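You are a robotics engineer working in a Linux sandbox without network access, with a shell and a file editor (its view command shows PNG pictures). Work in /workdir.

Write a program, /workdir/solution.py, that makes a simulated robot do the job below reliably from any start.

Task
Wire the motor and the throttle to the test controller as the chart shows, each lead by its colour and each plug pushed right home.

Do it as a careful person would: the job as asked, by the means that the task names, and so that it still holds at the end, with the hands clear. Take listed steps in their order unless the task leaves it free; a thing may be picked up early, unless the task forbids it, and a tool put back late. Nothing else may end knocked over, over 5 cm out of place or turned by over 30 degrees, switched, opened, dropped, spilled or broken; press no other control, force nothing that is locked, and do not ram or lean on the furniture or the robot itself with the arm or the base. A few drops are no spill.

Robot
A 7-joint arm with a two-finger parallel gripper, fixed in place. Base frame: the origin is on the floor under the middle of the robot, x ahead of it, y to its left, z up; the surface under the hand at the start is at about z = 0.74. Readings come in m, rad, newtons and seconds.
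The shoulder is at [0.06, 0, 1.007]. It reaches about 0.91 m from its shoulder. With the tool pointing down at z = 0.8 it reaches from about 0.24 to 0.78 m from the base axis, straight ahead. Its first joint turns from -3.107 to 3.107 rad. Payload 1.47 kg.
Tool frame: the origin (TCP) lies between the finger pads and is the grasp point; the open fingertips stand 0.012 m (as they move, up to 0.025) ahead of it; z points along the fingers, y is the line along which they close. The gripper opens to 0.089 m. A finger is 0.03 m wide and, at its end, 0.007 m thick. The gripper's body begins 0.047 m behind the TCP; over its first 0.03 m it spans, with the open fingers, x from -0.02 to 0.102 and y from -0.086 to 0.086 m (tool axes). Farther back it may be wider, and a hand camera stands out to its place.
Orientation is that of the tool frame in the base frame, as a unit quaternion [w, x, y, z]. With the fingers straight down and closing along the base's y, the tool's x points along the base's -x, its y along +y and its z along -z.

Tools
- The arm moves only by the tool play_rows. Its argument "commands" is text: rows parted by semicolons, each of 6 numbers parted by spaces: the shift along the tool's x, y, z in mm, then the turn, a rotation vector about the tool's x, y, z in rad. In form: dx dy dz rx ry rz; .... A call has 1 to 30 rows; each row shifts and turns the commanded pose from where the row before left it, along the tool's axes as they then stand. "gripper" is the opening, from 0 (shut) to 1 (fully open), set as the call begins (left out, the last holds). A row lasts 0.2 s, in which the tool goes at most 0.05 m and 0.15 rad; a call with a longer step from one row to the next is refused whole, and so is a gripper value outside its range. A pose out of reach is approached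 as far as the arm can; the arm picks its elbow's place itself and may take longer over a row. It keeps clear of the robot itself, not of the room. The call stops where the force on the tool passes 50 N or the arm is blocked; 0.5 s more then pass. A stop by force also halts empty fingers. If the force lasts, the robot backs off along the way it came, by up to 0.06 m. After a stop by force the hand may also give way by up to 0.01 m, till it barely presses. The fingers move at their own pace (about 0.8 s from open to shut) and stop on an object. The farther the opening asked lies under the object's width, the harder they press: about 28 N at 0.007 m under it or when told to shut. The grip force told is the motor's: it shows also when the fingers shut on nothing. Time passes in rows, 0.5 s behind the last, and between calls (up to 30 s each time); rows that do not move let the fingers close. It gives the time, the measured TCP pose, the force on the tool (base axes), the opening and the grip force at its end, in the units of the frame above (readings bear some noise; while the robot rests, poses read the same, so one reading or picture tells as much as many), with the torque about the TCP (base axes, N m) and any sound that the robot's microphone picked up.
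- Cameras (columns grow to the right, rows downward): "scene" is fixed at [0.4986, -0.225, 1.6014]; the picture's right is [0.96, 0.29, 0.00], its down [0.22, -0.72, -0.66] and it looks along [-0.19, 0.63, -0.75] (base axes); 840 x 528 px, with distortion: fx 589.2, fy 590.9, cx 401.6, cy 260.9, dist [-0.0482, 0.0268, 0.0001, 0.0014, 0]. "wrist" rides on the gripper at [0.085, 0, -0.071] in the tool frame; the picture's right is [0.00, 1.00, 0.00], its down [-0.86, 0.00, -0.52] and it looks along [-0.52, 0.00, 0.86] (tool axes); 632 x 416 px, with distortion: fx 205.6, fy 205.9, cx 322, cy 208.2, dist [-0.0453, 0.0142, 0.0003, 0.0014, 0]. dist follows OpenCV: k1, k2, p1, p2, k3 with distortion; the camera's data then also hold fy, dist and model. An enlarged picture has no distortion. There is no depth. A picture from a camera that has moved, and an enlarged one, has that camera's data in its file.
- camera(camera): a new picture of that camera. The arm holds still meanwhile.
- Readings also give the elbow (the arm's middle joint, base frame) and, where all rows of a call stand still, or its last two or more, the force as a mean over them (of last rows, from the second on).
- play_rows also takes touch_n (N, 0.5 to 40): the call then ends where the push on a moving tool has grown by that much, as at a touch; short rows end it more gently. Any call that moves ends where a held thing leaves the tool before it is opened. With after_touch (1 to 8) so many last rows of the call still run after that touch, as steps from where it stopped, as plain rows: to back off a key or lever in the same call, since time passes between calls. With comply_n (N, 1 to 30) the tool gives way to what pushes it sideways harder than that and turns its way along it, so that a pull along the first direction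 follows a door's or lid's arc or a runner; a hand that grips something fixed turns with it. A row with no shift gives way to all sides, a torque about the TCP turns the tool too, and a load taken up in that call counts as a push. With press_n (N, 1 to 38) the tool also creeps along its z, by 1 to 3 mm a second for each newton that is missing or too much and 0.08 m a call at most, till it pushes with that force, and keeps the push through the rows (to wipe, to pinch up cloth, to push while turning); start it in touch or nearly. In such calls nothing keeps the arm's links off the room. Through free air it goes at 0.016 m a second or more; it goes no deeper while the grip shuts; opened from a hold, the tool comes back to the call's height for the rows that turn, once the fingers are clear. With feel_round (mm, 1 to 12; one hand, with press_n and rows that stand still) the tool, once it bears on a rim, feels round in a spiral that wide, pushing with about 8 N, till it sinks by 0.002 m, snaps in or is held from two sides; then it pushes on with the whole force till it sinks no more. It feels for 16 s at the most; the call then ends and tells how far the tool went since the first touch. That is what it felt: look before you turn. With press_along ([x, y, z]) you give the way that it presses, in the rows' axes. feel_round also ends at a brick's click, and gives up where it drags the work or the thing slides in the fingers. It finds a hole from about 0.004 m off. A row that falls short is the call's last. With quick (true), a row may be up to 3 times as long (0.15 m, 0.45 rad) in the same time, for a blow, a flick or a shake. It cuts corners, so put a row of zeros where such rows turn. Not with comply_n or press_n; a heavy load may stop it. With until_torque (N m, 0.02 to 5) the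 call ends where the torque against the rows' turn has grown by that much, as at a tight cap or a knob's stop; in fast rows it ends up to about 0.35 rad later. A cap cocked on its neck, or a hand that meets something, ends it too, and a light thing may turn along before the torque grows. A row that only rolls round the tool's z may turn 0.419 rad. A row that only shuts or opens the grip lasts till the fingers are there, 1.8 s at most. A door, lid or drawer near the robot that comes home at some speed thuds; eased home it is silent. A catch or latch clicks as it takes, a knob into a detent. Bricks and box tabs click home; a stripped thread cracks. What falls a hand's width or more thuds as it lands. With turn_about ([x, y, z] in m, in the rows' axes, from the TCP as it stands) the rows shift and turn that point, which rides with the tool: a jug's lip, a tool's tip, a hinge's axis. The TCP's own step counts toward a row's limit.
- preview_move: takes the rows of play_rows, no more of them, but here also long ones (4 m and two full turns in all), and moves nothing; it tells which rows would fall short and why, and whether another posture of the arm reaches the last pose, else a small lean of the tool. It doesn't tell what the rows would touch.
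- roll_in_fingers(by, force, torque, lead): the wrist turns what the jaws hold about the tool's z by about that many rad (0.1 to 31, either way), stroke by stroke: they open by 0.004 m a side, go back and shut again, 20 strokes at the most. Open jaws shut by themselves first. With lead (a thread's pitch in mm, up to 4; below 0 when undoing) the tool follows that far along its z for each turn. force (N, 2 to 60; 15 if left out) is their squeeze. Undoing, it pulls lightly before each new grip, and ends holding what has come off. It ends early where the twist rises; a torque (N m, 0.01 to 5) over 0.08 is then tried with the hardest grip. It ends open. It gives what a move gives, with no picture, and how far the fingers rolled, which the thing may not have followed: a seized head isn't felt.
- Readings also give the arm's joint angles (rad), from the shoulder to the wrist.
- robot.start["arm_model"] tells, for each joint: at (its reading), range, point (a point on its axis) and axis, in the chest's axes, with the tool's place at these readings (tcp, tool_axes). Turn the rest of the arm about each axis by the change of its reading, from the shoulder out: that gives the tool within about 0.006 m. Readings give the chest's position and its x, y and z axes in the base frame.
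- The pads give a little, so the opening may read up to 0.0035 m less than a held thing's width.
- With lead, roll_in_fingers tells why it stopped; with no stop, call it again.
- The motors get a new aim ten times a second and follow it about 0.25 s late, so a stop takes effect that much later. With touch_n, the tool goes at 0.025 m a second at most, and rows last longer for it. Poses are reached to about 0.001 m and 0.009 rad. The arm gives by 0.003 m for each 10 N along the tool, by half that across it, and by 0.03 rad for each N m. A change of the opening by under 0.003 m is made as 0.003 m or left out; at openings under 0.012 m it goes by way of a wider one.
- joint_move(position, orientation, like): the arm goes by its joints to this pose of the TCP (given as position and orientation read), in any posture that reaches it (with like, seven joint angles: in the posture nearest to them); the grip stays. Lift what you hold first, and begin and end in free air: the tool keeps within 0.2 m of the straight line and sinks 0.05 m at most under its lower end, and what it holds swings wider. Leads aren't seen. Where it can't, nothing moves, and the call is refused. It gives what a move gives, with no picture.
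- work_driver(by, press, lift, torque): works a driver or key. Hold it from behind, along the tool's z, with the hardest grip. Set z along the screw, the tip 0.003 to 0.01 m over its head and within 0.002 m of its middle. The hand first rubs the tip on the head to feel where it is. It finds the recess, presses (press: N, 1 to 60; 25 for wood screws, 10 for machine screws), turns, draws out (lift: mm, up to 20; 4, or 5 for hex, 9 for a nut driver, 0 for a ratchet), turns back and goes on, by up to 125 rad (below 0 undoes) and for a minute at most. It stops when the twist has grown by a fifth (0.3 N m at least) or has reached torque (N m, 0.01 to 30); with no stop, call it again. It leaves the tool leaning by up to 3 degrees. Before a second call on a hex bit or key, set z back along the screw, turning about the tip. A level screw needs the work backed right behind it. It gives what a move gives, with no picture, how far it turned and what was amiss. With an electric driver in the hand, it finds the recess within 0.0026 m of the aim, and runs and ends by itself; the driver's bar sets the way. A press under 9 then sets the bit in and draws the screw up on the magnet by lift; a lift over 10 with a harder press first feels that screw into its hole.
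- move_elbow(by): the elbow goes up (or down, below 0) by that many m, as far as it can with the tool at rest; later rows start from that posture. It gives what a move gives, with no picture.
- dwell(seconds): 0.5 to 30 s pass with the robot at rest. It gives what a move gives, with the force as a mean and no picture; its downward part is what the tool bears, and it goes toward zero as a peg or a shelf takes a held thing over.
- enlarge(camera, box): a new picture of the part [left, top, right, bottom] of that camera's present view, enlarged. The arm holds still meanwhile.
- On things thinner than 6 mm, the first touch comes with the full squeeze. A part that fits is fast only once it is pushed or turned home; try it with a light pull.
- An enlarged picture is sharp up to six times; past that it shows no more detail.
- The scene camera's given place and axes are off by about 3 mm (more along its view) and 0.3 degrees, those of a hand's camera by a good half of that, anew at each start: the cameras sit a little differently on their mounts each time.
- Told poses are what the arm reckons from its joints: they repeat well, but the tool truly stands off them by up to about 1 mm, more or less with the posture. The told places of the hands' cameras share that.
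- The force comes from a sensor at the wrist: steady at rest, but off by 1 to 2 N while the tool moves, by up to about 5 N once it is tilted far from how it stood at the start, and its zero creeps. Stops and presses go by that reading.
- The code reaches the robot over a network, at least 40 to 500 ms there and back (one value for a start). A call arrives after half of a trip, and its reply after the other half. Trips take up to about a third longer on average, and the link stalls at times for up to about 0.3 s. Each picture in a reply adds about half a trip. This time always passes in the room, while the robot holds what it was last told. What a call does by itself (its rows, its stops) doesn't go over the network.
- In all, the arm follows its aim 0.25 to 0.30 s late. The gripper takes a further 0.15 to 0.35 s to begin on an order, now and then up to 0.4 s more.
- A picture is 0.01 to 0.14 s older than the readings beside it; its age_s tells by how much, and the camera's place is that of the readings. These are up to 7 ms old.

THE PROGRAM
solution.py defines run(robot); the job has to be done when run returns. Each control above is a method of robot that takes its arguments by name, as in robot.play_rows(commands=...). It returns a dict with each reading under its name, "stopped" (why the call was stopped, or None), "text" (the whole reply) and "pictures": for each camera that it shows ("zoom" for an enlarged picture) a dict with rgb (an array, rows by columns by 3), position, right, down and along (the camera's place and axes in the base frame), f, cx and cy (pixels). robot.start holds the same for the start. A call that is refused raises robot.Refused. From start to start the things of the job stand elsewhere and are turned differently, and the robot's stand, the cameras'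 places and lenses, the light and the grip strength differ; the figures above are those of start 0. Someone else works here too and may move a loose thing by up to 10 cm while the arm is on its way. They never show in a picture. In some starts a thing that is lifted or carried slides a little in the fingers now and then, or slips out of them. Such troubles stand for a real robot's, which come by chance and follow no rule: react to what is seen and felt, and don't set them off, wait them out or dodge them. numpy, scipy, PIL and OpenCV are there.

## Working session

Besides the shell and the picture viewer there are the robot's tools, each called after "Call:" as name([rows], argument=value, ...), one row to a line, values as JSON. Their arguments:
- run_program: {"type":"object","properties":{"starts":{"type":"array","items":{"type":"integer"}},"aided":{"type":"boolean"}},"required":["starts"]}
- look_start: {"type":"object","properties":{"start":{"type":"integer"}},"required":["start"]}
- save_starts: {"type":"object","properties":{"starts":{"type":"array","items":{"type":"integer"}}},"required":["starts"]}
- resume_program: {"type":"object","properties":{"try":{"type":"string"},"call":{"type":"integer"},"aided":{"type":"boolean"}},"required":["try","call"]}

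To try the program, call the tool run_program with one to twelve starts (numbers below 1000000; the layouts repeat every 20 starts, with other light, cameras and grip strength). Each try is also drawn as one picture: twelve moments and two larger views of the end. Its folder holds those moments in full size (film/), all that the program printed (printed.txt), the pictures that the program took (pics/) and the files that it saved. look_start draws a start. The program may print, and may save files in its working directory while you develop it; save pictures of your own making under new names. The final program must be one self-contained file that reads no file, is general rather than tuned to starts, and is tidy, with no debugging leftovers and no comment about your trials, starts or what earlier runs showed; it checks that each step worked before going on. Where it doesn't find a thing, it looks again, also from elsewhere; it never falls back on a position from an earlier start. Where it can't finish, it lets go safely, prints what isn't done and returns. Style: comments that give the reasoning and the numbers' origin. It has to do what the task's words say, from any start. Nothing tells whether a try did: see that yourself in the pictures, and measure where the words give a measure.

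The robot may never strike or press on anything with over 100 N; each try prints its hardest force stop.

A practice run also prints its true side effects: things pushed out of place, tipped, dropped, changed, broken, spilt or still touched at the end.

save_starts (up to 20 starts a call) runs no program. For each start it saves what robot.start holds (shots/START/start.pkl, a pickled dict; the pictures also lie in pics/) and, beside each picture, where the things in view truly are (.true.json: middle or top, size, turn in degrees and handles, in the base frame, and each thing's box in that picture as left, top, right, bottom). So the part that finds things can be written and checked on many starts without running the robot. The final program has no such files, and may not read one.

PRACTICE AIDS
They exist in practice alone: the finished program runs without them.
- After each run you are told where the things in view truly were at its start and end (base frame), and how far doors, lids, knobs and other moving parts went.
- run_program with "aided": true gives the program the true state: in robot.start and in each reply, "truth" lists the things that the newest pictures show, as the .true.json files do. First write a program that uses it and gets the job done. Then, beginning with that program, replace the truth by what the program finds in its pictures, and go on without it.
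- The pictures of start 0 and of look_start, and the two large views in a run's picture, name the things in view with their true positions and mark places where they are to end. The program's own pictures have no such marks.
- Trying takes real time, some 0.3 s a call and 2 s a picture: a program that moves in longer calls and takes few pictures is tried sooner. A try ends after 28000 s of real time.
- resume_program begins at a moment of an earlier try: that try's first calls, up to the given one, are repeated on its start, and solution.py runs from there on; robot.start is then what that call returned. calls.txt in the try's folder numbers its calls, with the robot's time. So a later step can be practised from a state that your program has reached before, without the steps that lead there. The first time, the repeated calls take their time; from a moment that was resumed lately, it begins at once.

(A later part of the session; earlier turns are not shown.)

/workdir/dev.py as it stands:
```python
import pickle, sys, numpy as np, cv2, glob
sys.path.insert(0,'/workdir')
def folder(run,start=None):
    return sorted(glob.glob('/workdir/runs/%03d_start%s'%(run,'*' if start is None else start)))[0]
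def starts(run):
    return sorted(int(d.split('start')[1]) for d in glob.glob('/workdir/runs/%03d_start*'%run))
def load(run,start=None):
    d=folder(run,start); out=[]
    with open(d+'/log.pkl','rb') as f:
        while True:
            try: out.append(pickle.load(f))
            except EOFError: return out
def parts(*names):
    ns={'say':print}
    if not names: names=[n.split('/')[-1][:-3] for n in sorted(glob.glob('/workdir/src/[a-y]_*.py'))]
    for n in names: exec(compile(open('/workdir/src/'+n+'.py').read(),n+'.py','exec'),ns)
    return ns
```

View /workdir/tmp/m.png

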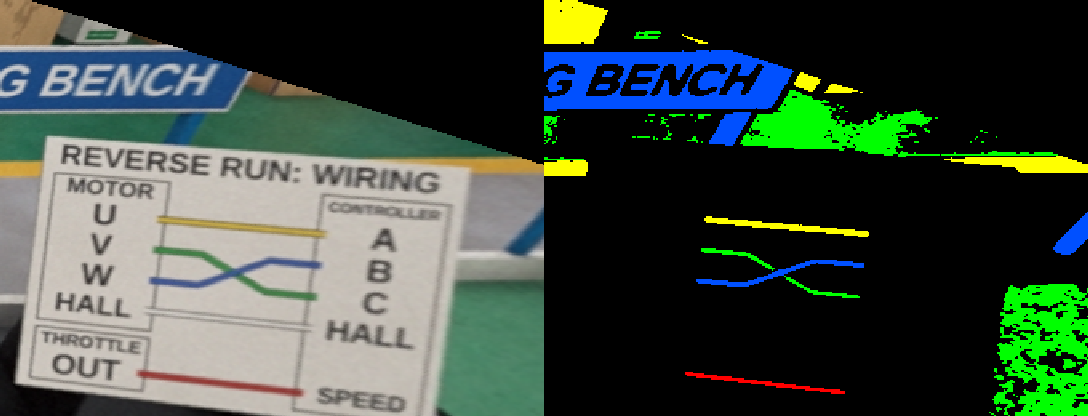

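```bash
cd /workdir && ls && wc -l src/*.py && cat src/d_chart.py && cat tmp/c2.py
```

```text
__pycache__
base.py
build.sh
dev.py
lib.py
mkresume.py
mont.py
order.sh
pic.py
pics
replay.py
runs
shots
show.sh
solution.py
src
start0
sub.py
tmp
  279 src/a_core.py
  292 src/b_fit.py
   40 src/c_sockets.py
   59 src/d_chart.py
   80 src/e_room.py
  176 src/f_sight.py
  186 src/g_job.py
  248 src/h_plan.py
  349 src/i_work.py
   31 src/z_log.py
 1740 total


def line_ends(mask, middle, frame):
    """Heights of the left and right end of one colour's line, or None; `frame` turns pixels into the chart's units.

    In lengths of the red line, the other three lie 0.6 to 1.4 above it, span the same gap and are 0.04 thick.
    A patch that is thicker or reaches farther is something behind the chart.
    """
    labels, _ = ndimage.label(mask, np.ones((3, 3)))
    parts = [(np.argwhere(labels == k)[:, ::-1] - middle) @ frame
             for k in np.nonzero(np.bincount(labels.ravel()) > 10)[0] if k]
    parts = [part for part in parts if (abs(part - [0, 1.0]) < [0.85, 0.6]).all()
             and len(part) * abs(np.linalg.det(frame)) < 0.075 * np.hypot(*np.ptp(part, axis=0))]
    if not parts:
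        return None
    x, y = np.vstack(parts).T
    ends = y[x < x.min() + 0.08], y[x > x.max() - 0.08]
    if not 0.85 < np.ptp(x) < 1.2 or max(np.ptp(end) for end in ends) > 0.09:
        return None
    return [end.mean() for end in ends]


def read_chart(view, row, vivid):
    """{colour: its two sockets} from a picture of the chart, or None if the lines don't show whole.

    The chart lists U, V, W downward on the left and A, B, C on the right, joined by lines in the leads' colours,
    with the throttle's red line below them. Only the HALL sockets take the white blades. A pixel counts for a line
    from `vivid` times its colour's full saturation; blur thins the colour out.
    """
    # The board leans back by about 32 degrees behind the boxes; unroll that plane at 2 mm a pixel.
    right, up = np.meshgrid(np.arange(-0.55, 0.65, 0.002), np.arange(-0.15, 0.50, 0.002))
    points = row.base(np.stack([right, 0.26 + up * np.sin(rad(32)), 0.085 + up * np.cos(rad(32))], -1))
    sheet = np.nan_to_num(view.sample(points, view.rgb.astype(np.float32)))
    light = sheet.min(2)
    paper = np.median(sheet[light >= np.percentile(light, 94)], 0) + 1e-3
    maps = {name: share > 0.5 for name, share in colour_maps(sheet / paper * 2, vivid - 0.1, vivid + 0.1).items()}
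    blank = ((sheet / paper).min(2) > 0.7).astype(np.float32)
    labels, count = ndimage.label(maps["red"], np.ones((3, 3)))
    for bar in np.argsort(-np.bincount(labels.ravel())[1:])[:min(count, 12)] + 1:
        dots = np.argwhere(labels == bar)[:, ::-1].astype(float)
        middle = dots.mean(0)
        along = np.linalg.eigh((dots - middle).T @ (dots - middle))[1][:, 1]
        frame = np.sign(along[0]) * np.column_stack([along, [-along[1], along[0]]])
        length, thickness = np.ptp((dots - middle) @ frame, axis=0)
        if length < 30 or length < 5 * thickness or abs(along[0]) < 0.8:
            continue
        beside = corners(np.linspace(-0.35, 0.35, 8), (-0.12, 0.12), (0,))[:, :2] * length @ frame.T + middle
        ends = {colour: line_ends(maps[colour], middle, frame / length) for colour in ("yellow", "green", "blue")}
        if np.nan_to_num(sample(blank, beside)).mean() < 0.8 or None in ends.values():
            continue
        # The ends have to form three evenly spaced rows that are level from side to side.
        rows = np.sort(list(ends.values()), axis=0)
        gaps = np.diff(rows, axis=0)
        say("chart", np.round(rows.T, 2).tolist())
        if gaps.min() > 0.12 and gaps.max() < 1.3 * gaps.min() and np.ptp(rows, axis=1).max() < 0.4 * gaps.min():
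            left, right = (sorted(ends, key=lambda colour: -ends[colour][side]) for side in (0, 1))
            wiring = {colour: ("UVW"[left.index(colour)], "ABC"[right.index(colour)]) for colour in ends}
            return {**wiring, "white": ("motor HALL", "HALL"), "red": ("SPEED", "OUT")}
    return None
import sys,os; sys.path.insert(0,'.')
from dev import *
ns=parts(); rec=[]; ns['say']=lambda *a:rec.append(a); globals().update({k:v for k,v in ns.items() if k!='say'})
S={}
for d in glob.glob('shots/*'):
    if os.path.exists(d+'/start.pkl'): S[int(d.split('/')[1])]=pickle.load(open(d+'/start.pkl','rb'))
for d in glob.glob('runs/01[14]_start*')+glob.glob('runs/01[5-9]_start*')+glob.glob('runs/02*_start*'):
    S[int(d.split('start')[1])]=pickle.load(open(d+'/log.pkl','rb'))[2]
cache='tmp/rough.pkl'; R=pickle.load(open(cache,'rb')) if os.path.exists(cache) else {}
for k,s in sorted(S.items()):
    if k not in R:
        R[k]=[(sc,None if r is None else (r.origin,r.yaw)) for sc,r in (find_row(View(p)) for p in s['pictures'].values())]
pickle.dump(R,open(cache,'wb'))
rows={}
for lay in range(20):
    c=[r for k in R if k%20==lay for sc,r in R[k] if sc>5.5]
    rows[lay]=Row(np.median([r[0] for r in c],0),np.median([r[1] for r in c]))
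bad=[];none=[];wrong=[];unread=[];H=[]
for k,s in sorted(S.items()):
    sc,r=max(R[k],key=lambda x:x[0])
    if sc<=4.5: none.append(k)
    elif np.linalg.norm(r[0]-rows[k%20].origin)>0.025 or abs(r[1]-rows[k%20].yaw)>0.06: bad.append((k,round(sc,1),round(np.linalg.norm(r[0]-rows[k%20].origin),3)))
    rec.clear(); w=read_chart(View(s['pictures']['scene']),rows[k%20],float(sys.argv[1]))
    if w is None: unread.append((k,list(rec)))
    elif (w['yellow'],w['green'],w['blue'])!=(('U','A'),('V','C'),('W','B')): wrong.append(k)
    else: H.append(rec[-1][1])
print(len(S),'row none',none,'row bad',bad); print('chart wrong',wrong,'unread',unread); H=np.array(H); print(H.min(0),H.max(0),abs(H[:,0]-H[:,1]).max())
```

```bash
cd /workdir && cat src/a_core.py src/g_job.py
```

```text
import collections
import functools
import itertools

import cv2
import numpy as np
from scipy import ndimage
from scipy.optimize import least_squares
from scipy.spatial import cKDTree
from scipy.spatial.transform import Rotation

rad = np.radians
UP = np.array([0.0, 0.0, 1.0])
BENCH_Z = 0.74

SOCKETS = {"U": -0.233, "V": -0.189, "W": -0.145, "motor HALL": -0.101, "A": -0.030, "B": 0.014,
           "C": 0.058, "HALL": 0.102, "SPEED": 0.146, "OUT": 0.233}
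SOCKET_H = 0.040
SHOULDER = np.array([0.06, 0.0, 1.007])
OPEN = 0.089


def turn(vector):
    return Rotation.from_rotvec(vector).as_matrix()


def turn_vector(matrix):
    return Rotation.from_matrix(matrix).as_rotvec()


def heading(yaw):
    return np.array([np.cos(yaw), np.sin(yaw), 0.0])


def wrap(angle):
    return (angle + np.pi) % (2 * np.pi) - np.pi


class View:
    """One picture with its camera model."""

    def __init__(self, picture):
        self.rgb = np.asarray(picture["rgb"])
        self.at = np.array(picture["position"], float)
        u, _, vt = np.linalg.svd(np.column_stack([picture["right"], picture["down"], picture["along"]]))
        self.axes = u @ vt
        self.f = np.array([picture["f"], picture.get("fy", picture["f"])], float)
        self.centre = np.array([picture["cx"], picture["cy"]], float)
        self.dist = np.array(picture.get("dist", np.zeros(5)), float)
        self.size = np.array(self.rgb.shape[1::-1])

    def pixels(self, points):
        q = (np.asarray(points, float) - self.at) @ self.axes
        depth = np.maximum(q[..., 2], 1e-4)
        x, y = q[..., 0] / depth, q[..., 1] / depth
        k1, k2, p1, p2, k3 = self.dist
        r2 = np.minimum(x * x + y * y, 6.0)
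        gain = 1 + r2 * (k1 + r2 * (k2 + r2 * k3))
        return np.stack([x * gain + 2 * p1 * x * y + p2 * (r2 + 2 * x * x),
                         y * gain + p1 * (r2 + 2 * y * y) + 2 * p2 * x * y], -1) * self.f + self.centre

    def rays(self, pixels):
        matrix = np.array([[self.f[0], 0, self.centre[0]], [0, self.f[1], self.centre[1]], [0, 0, 1]])
        flat = cv2.undistortPointsIter(np.asarray(pixels, float).reshape(-1, 1, 2), matrix, self.dist,
                                       None, None, (3, 30, 1e-9)).reshape(-1, 2)
        return np.c_[flat, np.ones(len(flat))] @ self.axes.T

    def on_plane(self, pixels, point, normal=UP):
        rays = self.rays(pixels)
        return self.at + rays * (((point - self.at) @ normal) / (rays @ normal))[:, None]

    def sample(self, points, image):
        return sample(image, self.pixels(points))


def sample(image, pixels):
    """Bilinear values of a float image at an array of pixels; NaN outside."""
    grid = np.asarray(pixels, np.float32)
    flat = grid.reshape(-1, grid.shape[-2], 2) if grid.ndim > 1 else grid.reshape(1, 1, 2)
    values = cv2.remap(image, flat, None, cv2.INTER_LINEAR, borderValue=(np.nan,) * 4)
    return values.reshape(grid.shape[:-1] + image.shape[2:])


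class Row:
    """Frame of the three boxes: s to the right along their fronts, n into them, h up from the bench."""

    def __init__(self, origin, yaw):
        self.origin, self.yaw = np.array(origin, float), yaw
        self.normal = heading(yaw)
        self.axes = np.column_stack([np.cross(self.normal, UP), self.normal, UP])

    def base(self, local):
        return self.origin + np.asarray(local, float) @ self.axes.T

    def local(self, points):
        return (np.asarray(points, float) - self.origin) @ self.axes

    def socket(self, name):
        return self.base([SOCKETS[name], 0.0, SOCKET_H])


def dark_spots(view):
    """Pixels that are darker than a whole ring round them, at three ring sizes."""
    light = np.log(view.rgb.astype(np.float32).mean(2) + 12)
    depth = np.zeros_like(light)
    for size in (5, 9, 15):
        disc = cv2.getStructuringElement(cv2.MORPH_ELLIPSE, (size, size))
        ring = disc - cv2.erode(disc, np.ones((3, 3), np.uint8), borderValue=0)
        smooth = cv2.GaussianBlur(light, (0, 0), size / 8)
        depth = np.maximum(depth, cv2.erode(smooth, ring) - smooth)
    v, u = np.nonzero((depth == cv2.dilate(depth, np.ones((7, 7)))) & (depth > 0.15))
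    return np.c_[u, v].astype(float), light


def find_row(view):
    """(number of holes seen, Row) for the best match of the socket pattern, or (0, None)."""
    spots, light = dark_spots(view)
    if len(spots) < 5:
        return 0, None
    points = view.on_plane(spots, UP * (BENCH_Z + SOCKET_H))
    reach = np.hypot(points[:, 0], points[:, 1])
    keep = (view.rays(spots)[:, 2] < -0.05) & (reach > 0.3) & (reach < 1.1)
    spots, points = spots[keep], points[keep]
    if len(spots) < 5:
        return 0, None
    along = np.array(list(SOCKETS.values()))
    apart = np.linalg.norm(points[:, None] - points[None], axis=2)
    guesses = []
    for i in range(len(along)):
        for j in range(i + 3, len(along)):
            span = along[j] - along[i]
            a, b = np.nonzero(abs(apart - span) < 0.004 + 0.025 * span)
            step = (points[b] - points[a]) / span
            middle = points[a] - step * along[i]
            normal = np.cross(UP, step)
            faces_us = (np.sum(normal * middle, 1) > 0.25) & (np.sum(normal * (middle - view.at), 1) > 0)
            guesses.append(np.c_[middle, step][faces_us])
    guesses = np.vstack(guesses)
    if not len(guesses):
        return 0, None
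    holes = guesses[:, None, :3] + along[None, :, None] * guesses[:, None, 3:]
    miss = cKDTree(spots).query(view.pixels(holes))[0]
    best = (0, None)
    for k in np.argsort(-(miss < 2.2).sum(1))[:60]:
        # The labels form the same pattern, but only the holes have plain panel all the way below them.
        below = np.array([view.sample(holes[k] - UP * drop, light) for drop in np.arange(0.01, 0.031, 0.005)])
        good = (miss[k] < 2.2) & (below.min(0) - view.sample(holes[k], light) > 0.2) & (np.ptp(below, axis=0) < 0.25)
        score = good.sum() - 0.05 * miss[k][good].sum()
        if score > best[0]:
            best = (score, Row(guesses[k, :3] - UP * SOCKET_H, np.arctan2(guesses[k, 3], -guesses[k, 4])))
    return best


class Pose:
    """A pose of the hand: the TCP, the way that its camera side faces, and how far the fingers lean that way."""

    def __init__(self, at, yaw, lean):
        self.at, self.lean = np.array(at, float), lean
        # The last joint stands mid-range when the camera faces away from the shoulder, so yaw is unwrapped from there.
        outward = np.arctan2(self.at[1] - SHOULDER[1], self.at[0] - SHOULDER[0])
        self.twist = wrap(yaw - outward)
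        self.yaw = outward + self.twist
        x = heading(yaw) * np.cos(lean) + UP * np.sin(lean)
        z = heading(yaw) * np.sin(lean) - UP * np.cos(lean)
        self.axes = np.column_stack([x, np.cross(z, x), z])

    @classmethod
    def of(cls, at, axes):
        ahead = np.cross(UP, axes[:, 1])
        return cls(at, np.arctan2(ahead[1], ahead[0]), np.arctan2(axes[2, 0], axes[:, 0] @ ahead))

    def shifted(self, by):
        return Pose(self.at + by, self.yaw, self.lean)

    def raised_to(self, height):
        return self.shifted(UP * max(0.0, BENCH_Z + height - self.at[2]))

    def toward(self, goal, step=0.035):
        """The poses on the way, one for each row."""
        spin = np.hypot(goal.yaw - self.yaw, goal.lean - self.lean)
        count = int(np.ceil(max(1e-6, np.linalg.norm(goal.at - self.at) / step, spin / 0.13)))
        return [Pose(self.at + t * (goal.at - self.at), self.yaw + t * (goal.yaw - self.yaw),
                     self.lean + t * (goal.lean - self.lean)) for t in np.arange(1, count + 1) / count]


class Arm:
    """Moves in the base frame. Each move is reckoned from the measured pose, so errors don't add up."""

    def __init__(self, robot):
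        self.robot, self.sounds = robot, ""
        self.note(robot.start)
        self.lens = View(robot.start["pictures"]["wrist"])
        # The wrist camera's axes and told place in the tool frame, and how far it truly sits off that place.
        self.mount = self.axes.T @ self.lens.axes
        self.eye = (self.lens.at - self.at) @ self.axes
        self.eye_error = np.zeros(3)

    def note(self, reply):
        self.at = np.array(reply["position"], float)
        w, x, y, z = reply["orientation"]
        self.axes = Rotation.from_quat([x, y, z, w]).as_matrix()
        self.pose = Pose.of(self.at, self.axes)
        self.force = np.array(reply["wrist_force"], float)
        self.width = reply["grip_width"]
        self.joints = np.array(reply["joint angles"], float)
        self.sounds += str(reply.get("heard", ""))
        return reply.get("stopped")

    def play(self, rows, **options):
        """Plays the rows; returns why they were stopped, or None."""
        for first in range(0, len(rows), 30):
            text = "; ".join(" ".join("%.5f" % v for v in row) for row in rows[first:first + 30])
            stopped = self.note(self.robot.play_rows(commands=text, **options))
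            if stopped:
                return stopped
        return None

    def go(self, *goals, step=0.035, **options):
        """Straight from pose to pose, with a still row at each corner so that it isn't cut."""
        rows, last, at, axes = [], self.pose, self.at, self.axes
        for goal in goals:
            if goal is not goals[-1] and len(last.toward(goal, 0.001)) == 1 and abs(goal.yaw - last.yaw) < 0.01:
                continue
            for pose in last.toward(goal, step):
                rows.append(np.r_[(pose.at - at) @ axes * 1000, turn_vector(axes.T @ pose.axes)])
                at, axes = pose.at, pose.axes
            rows.append(np.zeros(6))
            last = goal
        return self.play(rows, **options)

    def swing(self, goal):
        """Goes by the joints, in free air, and ends with the elbow on top.

        High up, the first and third joints stand nearly in line, and straight moves wind them up against each other.
        """
        x, y, z, w = Rotation.from_matrix(goal.axes).as_quat()
        like = [goal.yaw - goal.twist, 0.3, 0.0, 1.6, 0.0, 1.0, -goal.twist]
        try:
            return self.note(self.robot.joint_move(position=goal.at.tolist(), orientation=[w, x, y, z], like=like))
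        except self.robot.Refused:
            return self.go(goal)

    def settle(self, goal):
        """A move ends up to 1 mm off; going again from the measured pose takes that out."""
        for _ in range(2):
            if np.linalg.norm(self.at - goal.at) < 0.0005 or self.go(goal):
                break

    def shift(self, by, **options):
        return self.go(self.pose.shifted(by), **options)

    def rest(self, count=1, **options):
        return self.play([np.zeros(6)] * count, **options)

    def grip(self, width):
        self.rest(gripper=width / OPEN)

    def camera_pose(self, at, yaw, lean):
        """The pose that brings the wrist camera to a point."""
        return Pose(at - Pose(at, yaw, lean).axes @ self.eye, yaw, lean)

    def picture(self, camera, lens, point, zoom):
        """A new picture, enlarged round a point of the room if one is given."""
        if point is None:
            return View(self.robot.camera(camera=camera)["pictures"][camera])
        half = lens.size / zoom / 2
        middle = np.clip(lens.pixels(point), half, lens.size - half)
        box = [int(round(v)) for v in np.r_[middle - half, middle + half]]
        return View(self.robot.enlarge(camera=camera, box=box)["pictures"]["zoom"])

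    def look(self, point=None, zoom=1.0):
        """A picture from the wrist camera, with that camera's true place."""
        self.lens.at, self.lens.axes = self.at + self.axes @ (self.eye + self.eye_error), self.axes @ self.mount
        view = self.picture("wrist", self.lens, point, zoom)
        view.at = view.at + self.axes @ self.eye_error
        return view

    def scene(self, point=None, zoom=1.0):
        return self.picture("scene", View(self.robot.start["pictures"]["scene"]), point, zoom)


GRIP_OPENING = 0.027     # 6 mm to spare on each side of a plug
CORD_OPENING = 0.016
CORD_LENGTH = 0.36
CARRY_H = 0.062          # a carried plug and the fingertips then pass 7 mm over the seated plugs
ALOFT_H = 0.26           # a move by the joints may sink 0.05 m; the fingertips then still clear the wheel
SNAG_N = 5               # the least force that pulls a plug out of its socket


class Trouble(Exception):
    """A step didn't work; the hand lets go and the bench is looked over again."""


def grasp_pose(plug, yaw, lean):
    """The pads' front corner 3 mm behind the end of the body, their lowest corner 0.3 mm over the bench."""
    front = FINGER_HALF * np.cos(lean) + FINGER_TIP * np.sin(lean)
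    drop = FINGER_TIP * np.cos(lean) + FINGER_HALF * abs(np.sin(lean))
    return Pose(plug.at + heading(yaw) * (BODY[0] - 0.003 - front) + UP * (drop + 0.0003 - BODY[2]), yaw, lean)


def holding(held, at, yaw):
    """The hand's pose that brings a held plug level, to this place and pointing this way."""
    axes = turn(UP * yaw) @ held.axes.T
    pose = Pose.of(at, axes)
    return pose.shifted(-pose.axes @ held.at)


class Bench:
    """The hand at the bench: finding the boxes, looking, and moving clear of things."""

    def __init__(self, robot):
        self.arm = Arm(robot)
        self.row = None
        self.seated = {}
        self.among_leads = False
        self.free_force = self.arm.force

    def room(self, pose, width=GRIP_OPENING):
        return hand_room(self.row, pose, width, self.seated)

    def fits(self, pose, width=GRIP_OPENING):
        return in_reach(pose) and self.room(pose, width) > 0

    def move(self, *poses, **options):
        """Once the fingers have been among the leads, the hand feels its way until it has been aloft again."""
        if self.among_leads:
            options["touch_n"] = SNAG_N
        stopped = self.arm.go(*poses, step=0.03, **options)
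        if stopped or np.linalg.norm(self.arm.at - poses[-1].at) > 0.008:
            raise Trouble("the hand didn't get where it was sent")

    def rise(self, height):
        """Straight up. A taut cord can cling to a finger's edge; then the hand gives way to it till it drops off."""
        arm = self.arm
        for _ in range(8):
            pull = arm.force - self.free_force
            if self.among_leads and np.linalg.norm(pull) > 1.5:
                say("give way", pull.round(1), round(arm.at[2] - BENCH_Z, 3))
                ways = [arm.pose.shifted(pull / np.linalg.norm(pull) * length).raised_to(0.035)
                        for length in (0.035, 0.02, 0.01, 0.004)]
                arm.go(next((way for way in ways if self.fits(way, arm.width)), arm.pose), step=0.005, touch_n=SNAG_N)
            if arm.go(within_reach(arm.pose.raised_to(height)), step=0.02, touch_n=3):
                say("snag on rising", (arm.force - self.free_force).round(1), round(arm.at[2] - BENCH_Z, 3))
                continue
            # No cord that is plugged in at both ends reaches as high as ALOFT_H.
            self.among_leads &= height < ALOFT_H
            if not self.among_leads or np.linalg.norm(arm.force - self.free_force) < 1.5:
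                return
        raise Trouble("a cord has caught on the hand")

    def travel(self, goal, width):
        """With the hand empty: up as far as the way needs, across, and down. Nothing on the bench overhangs it."""
        arm, opening = self.arm, {"gripper": width / OPEN}
        aloft = [within_reach(pose.raised_to(ALOFT_H)) for pose in (arm.pose, goal)]
        by_joints = max(arm.at[2], goal.at[2]) > BENCH_Z + 0.16
        for height in np.arange(0.09, 0.34, 0.03):
            start, end = arm.pose.raised_to(height), goal.raised_to(height)
            legs = [(start, aloft[0]), (aloft[1], end)] if by_joints else [(start, end)]
            if min(self.room(pose, max(width, arm.width)) for a, b in legs for pose in [a] + a.toward(b, 0.02)) > 0.012:
                break
        if start.at[2] > arm.at[2] + 0.002 and abs(width - arm.width) > 0.005:
            self.move(start)
        if not by_joints:
            return self.move(start, end, goal, **opening)
        if self.among_leads:
            self.rise(ALOFT_H)
        elif arm.at[2] < BENCH_Z + ALOFT_H - 0.005:
            self.move(start, aloft[0])
        if arm.swing(aloft[1]):
            raise Trouble("the hand was stopped on its way")
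        return self.move(end, goal, **opening)

    def station(self, s, n, h, lean, width=OPEN):
        """Brings the wrist camera to a place in the row's frame, or as near as the arm reaches."""
        self.travel(within_reach(self.arm.camera_pose(self.row.base([s, n, h]), self.row.yaw, rad(lean))), width)
        self.arm.rest()

    def find_boxes(self):
        """A first, rough place of the row: from the start's pictures, or looking outward from near the robot."""
        arm = self.arm
        views = [View(picture) for picture in arm.robot.start["pictures"].values()]
        looks = [(arm.pose.yaw - arm.pose.twist + swing, radius)
                 for radius in (0.38, 0.30) for swing in (-0.4, -0.9, 0.1, -1.4, 0.6)]
        while True:
            score, row = max((find_row(view) for view in views), key=lambda found: found[0])
            say("rough row", score)
            if score > 4.5:
                self.row = row
                return
            if not looks:
                raise Trouble("the sockets are nowhere in sight")
            yaw, radius = looks.pop(0)
            camera = SHOULDER * [1, 1, 0] + heading(yaw) * radius + UP * (BENCH_Z + 0.34)
            arm.swing(arm.camera_pose(camera, yaw, rad(25)))
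            arm.rest()
            views = [arm.look(), arm.look(camera + heading(yaw) * 0.2 - UP * 0.3, 1.5), arm.scene()]

    def calibrate(self):
        """The camera's told place can be 7 mm off, so measure it against the fingers, over the grey bench."""
        arm = self.arm
        for s in (0.0, 0.15, -0.15, 0.3):
            self.station(s, -0.12, 0.36, 15, width=0.03)
            arm.grip(0.03)
            view = arm.look(arm.at + arm.axes @ [0.005, 0, 0.02], 6)
            offset, miss = camera_offset(view, arm.at, arm.axes, arm.width)
            say("camera", (offset * 1000).round(2), np.percentile(miss, [50, 75]))
            if np.sort(miss)[len(miss) * 3 // 4] < 0.0002:
                arm.eye_error = offset
                return
        raise Trouble("the fingers don't show clearly in the wrist camera")

    def measure_sockets(self):
        """An overview, then five close pictures along the row, all with the hand turned alike."""
        for s, n, h in ((0.0, -0.16, 0.31), (0.04, -0.19, 0.28), (-0.04, -0.13, 0.34)):
            self.station(s, n, h, 27)
            score, row = find_row(self.arm.look(self.row.base([0, 0, SOCKET_H]), 1.3))
            if score < 4.5 or np.linalg.norm(row.origin - self.row.origin) > 0.1:
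                continue
            self.row, views = row, []
            for s in (-0.2, -0.1, 0.0, 0.1, 0.2):
                self.station(s, -0.10, 0.21, 20)
                views.append(self.arm.look(row.base([s, 0, SOCKET_H]), 2.2))
            # Shifted by one pitch, the pattern still fits seven holes, so those shifts are tried as well.
            rows = [fit_row(views, Row(row.base([shift, 0, 0]), row.yaw))[0] for shift in (0, -0.044, 0.044)]
            self.row, count, miss = max((fit_row(views, row) for row in rows), key=lambda fit: fit[1])
            say("row", score, self.row.origin, np.degrees(row.yaw), [fit_row(views, row)[1] for row in rows], count, miss)
            if count > 8 and miss < 0.0004:
                return
        raise Trouble("the sockets can't be measured")

    def read_wiring(self):
        """The chart from the scene camera, once two pictures agree. The arm moves between them, as it may hide it."""
        arm, readings = self.arm, []
        views = [View(arm.robot.start["pictures"]["scene"])]
        for s in (0.2, -0.3, 0.3, 0.0, -0.15):
            views.append(arm.scene(self.row.base([0.05, 0.3, 0.17]), 1.5))
            for view in views:
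                tries = (read_chart(view, self.row, vivid) for vivid in (0.45, 0.3))
                wiring = next(filter(None, tries), None)
                if wiring and wiring in readings:
                    return wiring
                readings.append(wiring)
            self.station(s, -0.18, 0.25, 10)
            views = [arm.scene()]
        raise Trouble("the chart can't be read")

    def sight(self, point, zoom):
        """The hand rests in free air for a sight, so this is also where the force sensor's zero is taken."""
        if not self.among_leads:
            self.free_force = self.arm.force
        return Sight(self.arm.look(point, zoom), self.row, self.arm, self.seated)

    def survey(self, wanted):
        """Looks the bench over from three places, and from more while any of the wanted plugs doesn't show well."""
        survey, side = Survey(self.row), 1 if self.row.local(self.arm.at)[0] > 0 else -1
        stations = [(0.30 * side, -0.07, 0.38), (0.0, -0.12, 0.38), (-0.30 * side, -0.07, 0.38),
                    (-0.17 * side, -0.12, 0.28), (0.17 * side, -0.12, 0.28), (0.42 * side, 0.04, 0.38),
                    (0.0, -0.22, 0.34), (-0.42 * side, 0.04, 0.38)]
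        for k, (s, n, h) in enumerate(stations):
            found = {colour: sum(plug.support > 0.7 for plug in survey.plugs[colour]) for colour in wanted}
            if k >= 3 and all(found[colour] >= count for colour, count in wanted.items()):
                break
            self.station(s, n, h, 18)
            survey.add(self.sight(self.row.base([s, n - 0.03, 0]), 1.7), wanted)
        return survey
```

```bash
cd /workdir && cat src/h_plan.py src/e_room.py
```

```text
# One plug and the socket that it is to go into; `other` is the lead's second plug while that is loose and in sight.
Step = collections.namedtuple("Step", "plug socket other")


def cord_line(first, second):
    """Roughly how a cord lies between two plugs: a curve of its length that leaves each along its axis."""
    t = np.linspace(0, 1, 60)[:, None]
    for handle in np.arange(0.03, 0.4, 0.01):
        a, b, d, c = (plug.points([-BODY[0] - BOOT - back, 0, 0])[:2] for plug in (first, second) for back in (0, handle))
        curve = (1 - t) ** 3 * a + 3 * (1 - t) ** 2 * t * b + 3 * (1 - t) * t ** 2 * c + t ** 3 * d
        if np.linalg.norm(np.diff(curve, axis=0), axis=1).sum() > CORD_LENGTH:
            break
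    return curve


def cord_grasp(point, yaw, lean):
    """The pads' lowest edge on the bench, at a point of a cord's axis."""
    pose = Pose(point, yaw, lean)
    return pose.shifted(-pose.axes @ [-FINGER_HALF if lean else 0.0, 0, FINGER_TIP] - UP * 0.002)


class Planner(Bench):
    """Decides which plug comes next, how it is taken, and how an awkward one is brought into the open."""

    def __init__(self, robot):
        super().__init__(robot)
        self.wiring = {}
        self.seen = None
        self.awkward = []
        self.failures = collections.Counter()

    def free_sockets(self, colour):
        return [name for name in self.wiring[colour] if name not in self.seated]

    def loops(self):
        return tuple(colour for colour in self.wiring if not self.free_sockets(colour))

    def plug_in(self, socket, colour):
        return Plug.lying(colour, self.row.socket(socket) - self.row.normal * BODY[0], self.row.yaw)

    def plug_on_bench(self, colour, at, yaw):
        return Plug.lying(colour, [at[0], at[1], self.row.origin[2] + BODY[2]], yaw)

    def towed(self, plug, point, length):
        """A loose plug after its cord is taken to a point, `length` from its middle: it follows once that is straight."""
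        away = (plug.at - point) * [1, 1, 0]
        if np.linalg.norm(away) <= length:
            return plug
        return self.plug_on_bench(plug.colour, point + away * length / np.linalg.norm(away), np.arctan2(away[1], away[0]))

    def left_behind(self, step, lane):
        """The lead's other plug, once this one has been carried along a lane in front of the row to its socket."""
        plug = step.other
        for n in (lane, -BODY[0]):
            # The cord loses 30 mm in the bend behind the carried plug.
            boot = self.row.base([SOCKETS[step.socket], n - BODY[0] - BOOT, 0])
            plug = self.towed(plug, boot, CORD_LENGTH + BODY[0] + BOOT - 0.03)
        return plug

    def lanes(self, step):
        """How far in front of the row a plug is best carried. A far lane draws a towed plug clear of the boxes."""
        if step.other is None or np.linalg.norm(step.other.at - self.row.socket(step.socket)) < 0.3:
            return -0.06, -0.09, -0.12, -0.15, -0.18, -0.21
        second = next(name for name in self.wiring[step.plug.colour] if name != step.socket)

        def worth(lane):
            plug = self.left_behind(step, lane)
            merit = self.merit(plug, Step(plug, second, None))
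            return -10 - lane if merit is None else merit + 2 * lane

        return sorted((-0.12, -0.15, -0.18, -0.21, -0.235), key=worth, reverse=True)

    def home(self, held, socket, gap=0.0):
        return holding(held, self.row.socket(socket) - self.row.normal * (BODY[0] + gap), self.row.yaw)

    def direct_grasp(self, plug, socket):
        """A grasp with which the plug can go straight into its socket, or None.

        The less the hand leans, the more of the pads bears on the plug; but it has to lean to keep its camera off
        the motor's wheel, and leaning reaches farther. 2.5 degrees are kept in hand for a plug that lies tilted.
        """
        for lean in rad([15, 20, 25, 29]):
            grasp, less = grasp_pose(plug, plug.yaw, lean), grasp_pose(plug, plug.yaw, lean - rad(2.5))
            if self.fits(grasp) and all(self.fits(self.home(plug.seen_from(pose.at, pose.axes), socket))
                                        for pose in (grasp, less)):
                return grasp
        return None

    def any_grasp(self, plug):
        """A grasp that only serves to lay the plug down elsewhere, or None."""
        poses = [grasp_pose(plug, plug.yaw + flip, rad(lean)) for lean in (8, 0, 18, 28) for flip in (0, np.pi)]
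        return next((pose for pose in poses if self.fits(pose)), None)

    def is_awkward(self, colour, at):
        """Whether a grip at this place has failed before."""
        return any(name == colour and np.linalg.norm(place - at) < 0.012 for name, place in self.awkward)

    def hidden_plug(self, colour):
        """A stand-in for a plug that doesn't show: where its cord, followed from the seated end, goes out of sight."""
        for socket in set(self.wiring[colour]) & set(self.seated):
            # The cord's first stretch hangs in the air, so the map may show it 15 mm aside.
            cord = self.seen.cord(self.plug_in(socket, colour), CORD_LENGTH, leeway=0.015)
            if len(cord) > 15:
                yaw = np.arctan2(*(cord[-1] - cord[-4])[1::-1])
                plug = self.plug_on_bench(colour, cord[-1] + heading(yaw) * (BODY[0] + BOOT), yaw)
                self.awkward.append((colour, plug.at))
                return [plug]
        return []

    def open_steps(self):
        """Each loose plug with its socket. A lead's left plug goes left, so that its cord gets no twist."""
        steps = []
        for colour in self.wiring:
            sockets = self.free_sockets(colour)
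            plugs = sorted(self.seen.plugs[colour][:len(sockets)], key=lambda plug: self.row.local(plug.at)[0])
            if len(plugs) == 2:
                steps += [Step(plugs[k], sockets[k], plugs[1 - k]) for k in (0, 1)]
            elif plugs:
                s = self.row.local(plugs[0].at)[0]
                steps.append(Step(plugs[0], min(sockets, key=lambda name: abs(SOCKETS[name] - s)), None))
        return steps or [Step(plug, self.free_sockets(colour)[0], None) for colour in self.wiring
                         if self.free_sockets(colour) for plug in self.hidden_plug(colour)]

    def next_step(self):
        """The first step of the order in which the fewest plugs come to lie under a cord before their turn."""
        steps = {step.socket: step for step in self.open_steps()}
        if not steps:
            raise Trouble("no loose plug is in sight")

        @functools.lru_cache(None)
        def place(socket, colour, moved):
            """A lead's plug once the ends named in `moved` are plugged in."""
            if socket in moved or socket not in steps:
                return self.plug_in(socket, colour)
            return self.left_behind(steps[moved[0]], -0.2) if moved else steps[socket].plug

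        @functools.lru_cache(None)
        def buried(plug, socket, colour, moved):
            """The chance that a plug lies under a lead by then."""
            if not moved and plug is steps[socket].plug:
                return float(plug.under == colour)
            ends = [place(name, colour, moved) for name in self.wiring[colour]]
            line = cord_line(*ends)
            if colour == plug.colour:
                line = line[30:] if socket == self.wiring[colour][0] else line[:30]
            bodies = [end.points([[x, 0, 0] for x in (-0.012, 0, 0.012)])[:, :2] for end in ends if end is not plug]
            distance = cKDTree(np.vstack([line] + bodies)).query(plug.points([[-0.012, 0, 0], [0.012, 0, 0]])[:, :2])[0]
            # The fingers reach 21 mm to each side, and the curve is good to about as much.
            return np.exp(-(distance.min() / 0.028) ** 2)

        @functools.lru_cache(None)
        def going_first(socket):
            """Of a lead's plugs, first goes one that is easy to take. Passing the other would wind the cord up."""
            plug, _, other = steps[socket]
            beyond = (SOCKETS[socket] - self.row.local(other.at)[0]) * (1 if socket == self.wiring[plug.colour][1] else -1)
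            hard = self.is_awkward(plug.colour, plug.at) or not self.direct_grasp(plug, socket)
            return 2.5 * ramp(-beyond, -0.02, 0.06) + 0.4 * hard + 0.3 * abs(beyond)

        @functools.lru_cache(None)
        def best(done):
            moved = {colour: tuple(name for name in pair if name in done) for colour, pair in self.wiring.items()}
            half_done = sum(len(set(self.free_sockets(colour)) - done) == 1 for colour in self.wiring)
            options = []
            for socket in steps.keys() - done:
                plug, _, other = steps[socket]
                now = place(socket, plug.colour, moved[plug.colour])
                cost = sum(buried(now, socket, colour, moved[colour]) for colour in self.wiring) + 0.01 * half_done
                if other is not None and not moved[plug.colour]:
                    cost += going_first(socket)
                # A plug that keeps failing mustn't hold up the others.
                cost += 0.3 * max(0, self.failures[socket] - 3) * (len(steps) - len(done))
                options.append((cost + best(done | {socket})[0], socket))
            return min(options, default=(0.0, None))

        say("plan", round(best(frozenset())[0], 2), {k: self.row.local(v.plug.at)[:2].round(2).tolist() for k, v in steps.items()})
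        return steps[best(frozenset())[1]]

    def anchor(self, step):
        """Where the cord's far end is: at the seated plug's boot, or at the other loose plug's; None if unknown."""
        ends = [self.plug_in(name, step.plug.colour) for name in self.wiring[step.plug.colour] if name in self.seated]
        end = ends[0] if ends else step.other
        return None if end is None else end.points([-BODY[0] - BOOT, 0, 0])

    def merit(self, plug, step):
        """How well a plug would lie: None unless it could be plugged in from there, else more for more room."""
        s, n, _ = self.row.local(plug.at)
        if n < -0.22 or abs(s) > 0.46:
            return None
        # Stiff cord doesn't land quite as reckoned, so the grasp has to work 12 mm nearer to the boxes as well.
        nearer = self.row.normal * 0.012 - self.row.axes[:, 0] * 0.012 * np.sign(s)
        if not all(self.direct_grasp(Plug(plug.colour, plug.at + by, plug.axes), step.socket) for by in (nearer, 0)):
            return None
        gap = self.seen.gap(plug.points([[x, 0, 0] for x in (-0.022, -0.011, 0, 0.011)]), set(COLOURS) - {plug.colour})
        merit = min(gap, 0.03) / 0.012 - 0.3 * abs(wrap(plug.yaw - self.row.yaw))
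        if step.other is not None:
            crossed = (s > self.row.local(step.other.at)[0]) == (step.socket == self.wiring[plug.colour][0])
            merit -= 1.5 * crossed + 2 * (np.linalg.norm(step.other.at - plug.at) < 0.045)
        return merit

    def plan_lay_down(self, held, step):
        """The hand's pose that lays a held plug on the best free place nearby, or None."""
        now, anchor, options = held.carried_by(self.arm.at, self.arm.axes), self.anchor(step), []
        for shift in lattice((self.row.axes[:, 0], 0.12, 0.03), (self.row.normal, 0.15, 0.03)):
            for yaw in self.row.yaw + rad([0, -35, 35, -70, 70]):
                plug = self.plug_on_bench(held.colour, now.at + shift, yaw)
                taut = anchor is not None and np.linalg.norm(plug.points([-0.06, 0, 0]) - anchor) > CORD_LENGTH - 0.10
                pose = holding(held, plug.at + UP * 0.001, yaw)
                if not taut and self.row.local(plug.at)[1] < -0.06 and self.fits(pose):
                    merit = self.merit(plug, step)
                    if merit is not None:
                        options.append((merit - 5 * np.linalg.norm(shift), pose))
        return max(options, key=lambda option: option[0])[1] if options else None

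    def plan_drag(self, step):
        """(point of the cord, grasp, shift) for the pull that should leave the plug lying best, or None."""
        plug, options = step.plug, []
        cord = self.seen.cord(plug, 0.24)
        fixed = self.anchor(step) if step.other is None else None
        for k in range(5, len(cord) - 2, 2):
            point, yaw = cord[k], np.arctan2(*(cord[k - 2] - cord[k + 2])[1::-1])
            grasps = [cord_grasp(point, yaw + flip, rad(lean)) for lean in (0, 14, 28) for flip in (0, np.pi)]
            grasp = next((pose for pose in grasps if self.fits(pose, CORD_OPENING)), None)
            if grasp is None or self.is_awkward(plug.colour, point):
                continue
            free = self.seen.finger_room(plug.colour, point, yaw)
            for angle, length in itertools.product(rad([0, -25, 25, -50, 50, -75, 75]), (0.04, 0.07, 0.10, 0.14, 0.18)):
                shift = -heading(yaw + angle) * length
                s, n, _ = self.row.local(point + shift)
                slack = np.inf if fixed is None else CORD_LENGTH - 0.006 * k - np.linalg.norm(point + shift - fixed)
                way = grasp.toward(grasp.shifted(shift), 0.03)
                after = self.towed(plug, point + shift, 0.006 * k + BODY[0] + BOOT)
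                if n < -0.28 or abs(s) > 0.5 or slack < 0.02 or np.linalg.norm(after.at - plug.at) < 0.015:
                    continue
                if not all(self.fits(pose, CORD_OPENING) for pose in way):
                    continue
                merit = self.merit(after, step)
                if merit is None:
                    # No single pull may do; then any that brings the plug toward the free bench is a step on.
                    goal = self.row.base([np.clip(SOCKETS[step.socket], -0.25, 0.25), -0.13, 0])
                    merit = -3 + 15 * (np.linalg.norm(plug.at - goal) - np.linalg.norm(after.at - goal))
                # A finger that lands on another cord can't close on this one.
                score = merit - min(100 * (1 - free), 4 + 10 * (1 - free)) - 3 * length - 0.02 * k - 0.3 * abs(angle)
                # Fingers that are drawn through the loop of a plugged-in lead pull it taut.
                score -= 2 * (self.seen.gap(np.linspace(point, point + shift, 30), self.loops()) < 0.012)
                options.append((score, point, grasp, shift))
        return max(options, key=lambda option: option[0])[1:] if options else None


# What stands on the bench, in the row's frame, measured in pictures. Blocks: s from, to, n from, to, top.
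BLOCKS = [(-0.262, 0.277, 0.0, 0.145, 0.095),      # the three boxes
          (-0.055, 0.175, 0.028, 0.135, 0.108),    # cooling fins
          (-0.450, 0.550, 0.230, 0.600, 0.600)]    # the chart
# Upright cylinders: s, n, radius, top.
DRUMS = [(-0.167, 0.08, 0.067, 0.146), (-0.167, 0.08, 0.047, 0.156), (-0.167, 0.08, 0.013, 0.179),   # wheel
         (0.233, 0.055, 0.018, 0.112)]                                                                # knob


def corners(*spans):
    return np.array(np.meshgrid(*spans)).reshape(3, -1).T


def finger_parts(width):
    """Corner points of the convex parts of both fingers, in the tool frame."""
    tip = np.interp(width, [0.031, 0.053, 0.089], [FINGER_TIP, 0.0227, 0.0124])
    knuckle = np.interp(width, [0.0, 0.015, 0.031, 0.089], [0.052, 0.058, 0.065, 0.086])
    inner, wide = width / 2, (-FINGER_HALF, FINGER_HALF)
    parts = [corners(wide, (inner, inner + FINGER_THICK), (tip - 0.042, tip)),
             corners(wide, (inner, inner + 0.0146), (tip - 0.042, tip - 0.010)),
             np.vstack([corners(wide, (inner, inner + 0.022), (tip - 0.036,)),
                        corners((-0.019, 0.019), (0.02, knuckle), (-0.042, -0.070))])]
    return parts + [part * [1, -1, 1] for part in parts]


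PALM_PARTS = [np.vstack([corners((-0.02, 0.02), (-0.048, 0.048), (-0.047,)),
                         corners((-0.037, 0.037), (-0.04, 0.04), (-0.15, -0.25))]),
              corners((-0.055, -0.032), (-0.014, 0.014), (-0.119, -0.083)),
              np.array([[x, y, z] for x, z in ((0.097, -0.066), (0.074, -0.078), (0.109, -0.086), (0.089, -0.098),
                                               (0.03, -0.14)) for y in (-0.014, 0.014)])]


@functools.lru_cache(None)
def hand_points(width):
    """Points all over the hand, at most about 12 mm apart, and the room that each is to keep."""
    points, margins = [], []
    for k, part in enumerate(finger_parts(width) + PALM_PARTS):
        lines = [np.linspace(a, b, 2 + int(np.linalg.norm(b - a) / 0.012)) for a, b in itertools.combinations(part, 2)]
        dots = np.vstack([part] + lines)
        points.append(dots[np.unique(np.rint(dots / 0.006), axis=0, return_index=True)[1]])
        margins.append(np.full(len(points[-1]), 0.0015 if k in (0, 1, 3, 4) else 0.005))
    return np.vstack(points), np.concatenate(margins)


def distance_to_things(local, seated=()):
    """How far points of the row's frame are from the boxes and from the plugs in the named sockets."""
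    s, n, h = np.moveaxis(local, -1, 0)
    nearest = np.full(s.shape, np.inf)
    plugs = [(SOCKETS[name] - 0.0075, SOCKETS[name] + 0.0075, -0.042, 0.0, SOCKET_H + 0.007) for name in seated]
    for s0, s1, n0, n1, top in BLOCKS + plugs:
        ds, dn = np.maximum(np.maximum(s0 - s, s - s1), 0), np.maximum(np.maximum(n0 - n, n - n1), 0)
        nearest = np.minimum(nearest, np.sqrt(ds ** 2 + dn ** 2 + np.maximum(h - top, 0) ** 2))
    for s0, n0, radius, top in DRUMS:
        nearest = np.minimum(nearest, np.hypot(np.maximum(np.hypot(s - s0, n - n0) - radius, 0), np.maximum(h - top, 0)))
    return nearest


def hand_room(row, pose, width, seated=()):
    """Spare room round the hand at this pose; below zero it would come too near to something."""
    points, margins = hand_points(round(width, 3))
    return np.min(distance_to_things(row.local(pose.at + points @ pose.axes.T), seated) - margins)


def in_reach(pose):
    """The wrist joint lies 0.247 m behind the TCP and 0.076 m aside; stretched out, it is 0.649 m from the shoulder."""
    flange = pose.at - 0.247 * pose.axes[:, 2] - SHOULDER
    along = flange @ pose.axes[:, 2]
    stretch = np.hypot(along, np.linalg.norm(flange - along * pose.axes[:, 2]) - 0.076)
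    # The last joint turns 3.05 rad either way, and the joints before it use up to 0.6 of that.
    return 0.17 < stretch < 0.630 and abs(pose.twist) < 2.45


def within_reach(pose):
    """The pose, drawn in toward the shoulder if need be."""
    for _ in range(30):
        if not in_reach(pose):
            pose = pose.shifted((SHOULDER - pose.at) * [0.01, 0.01, 0])
    return pose
```

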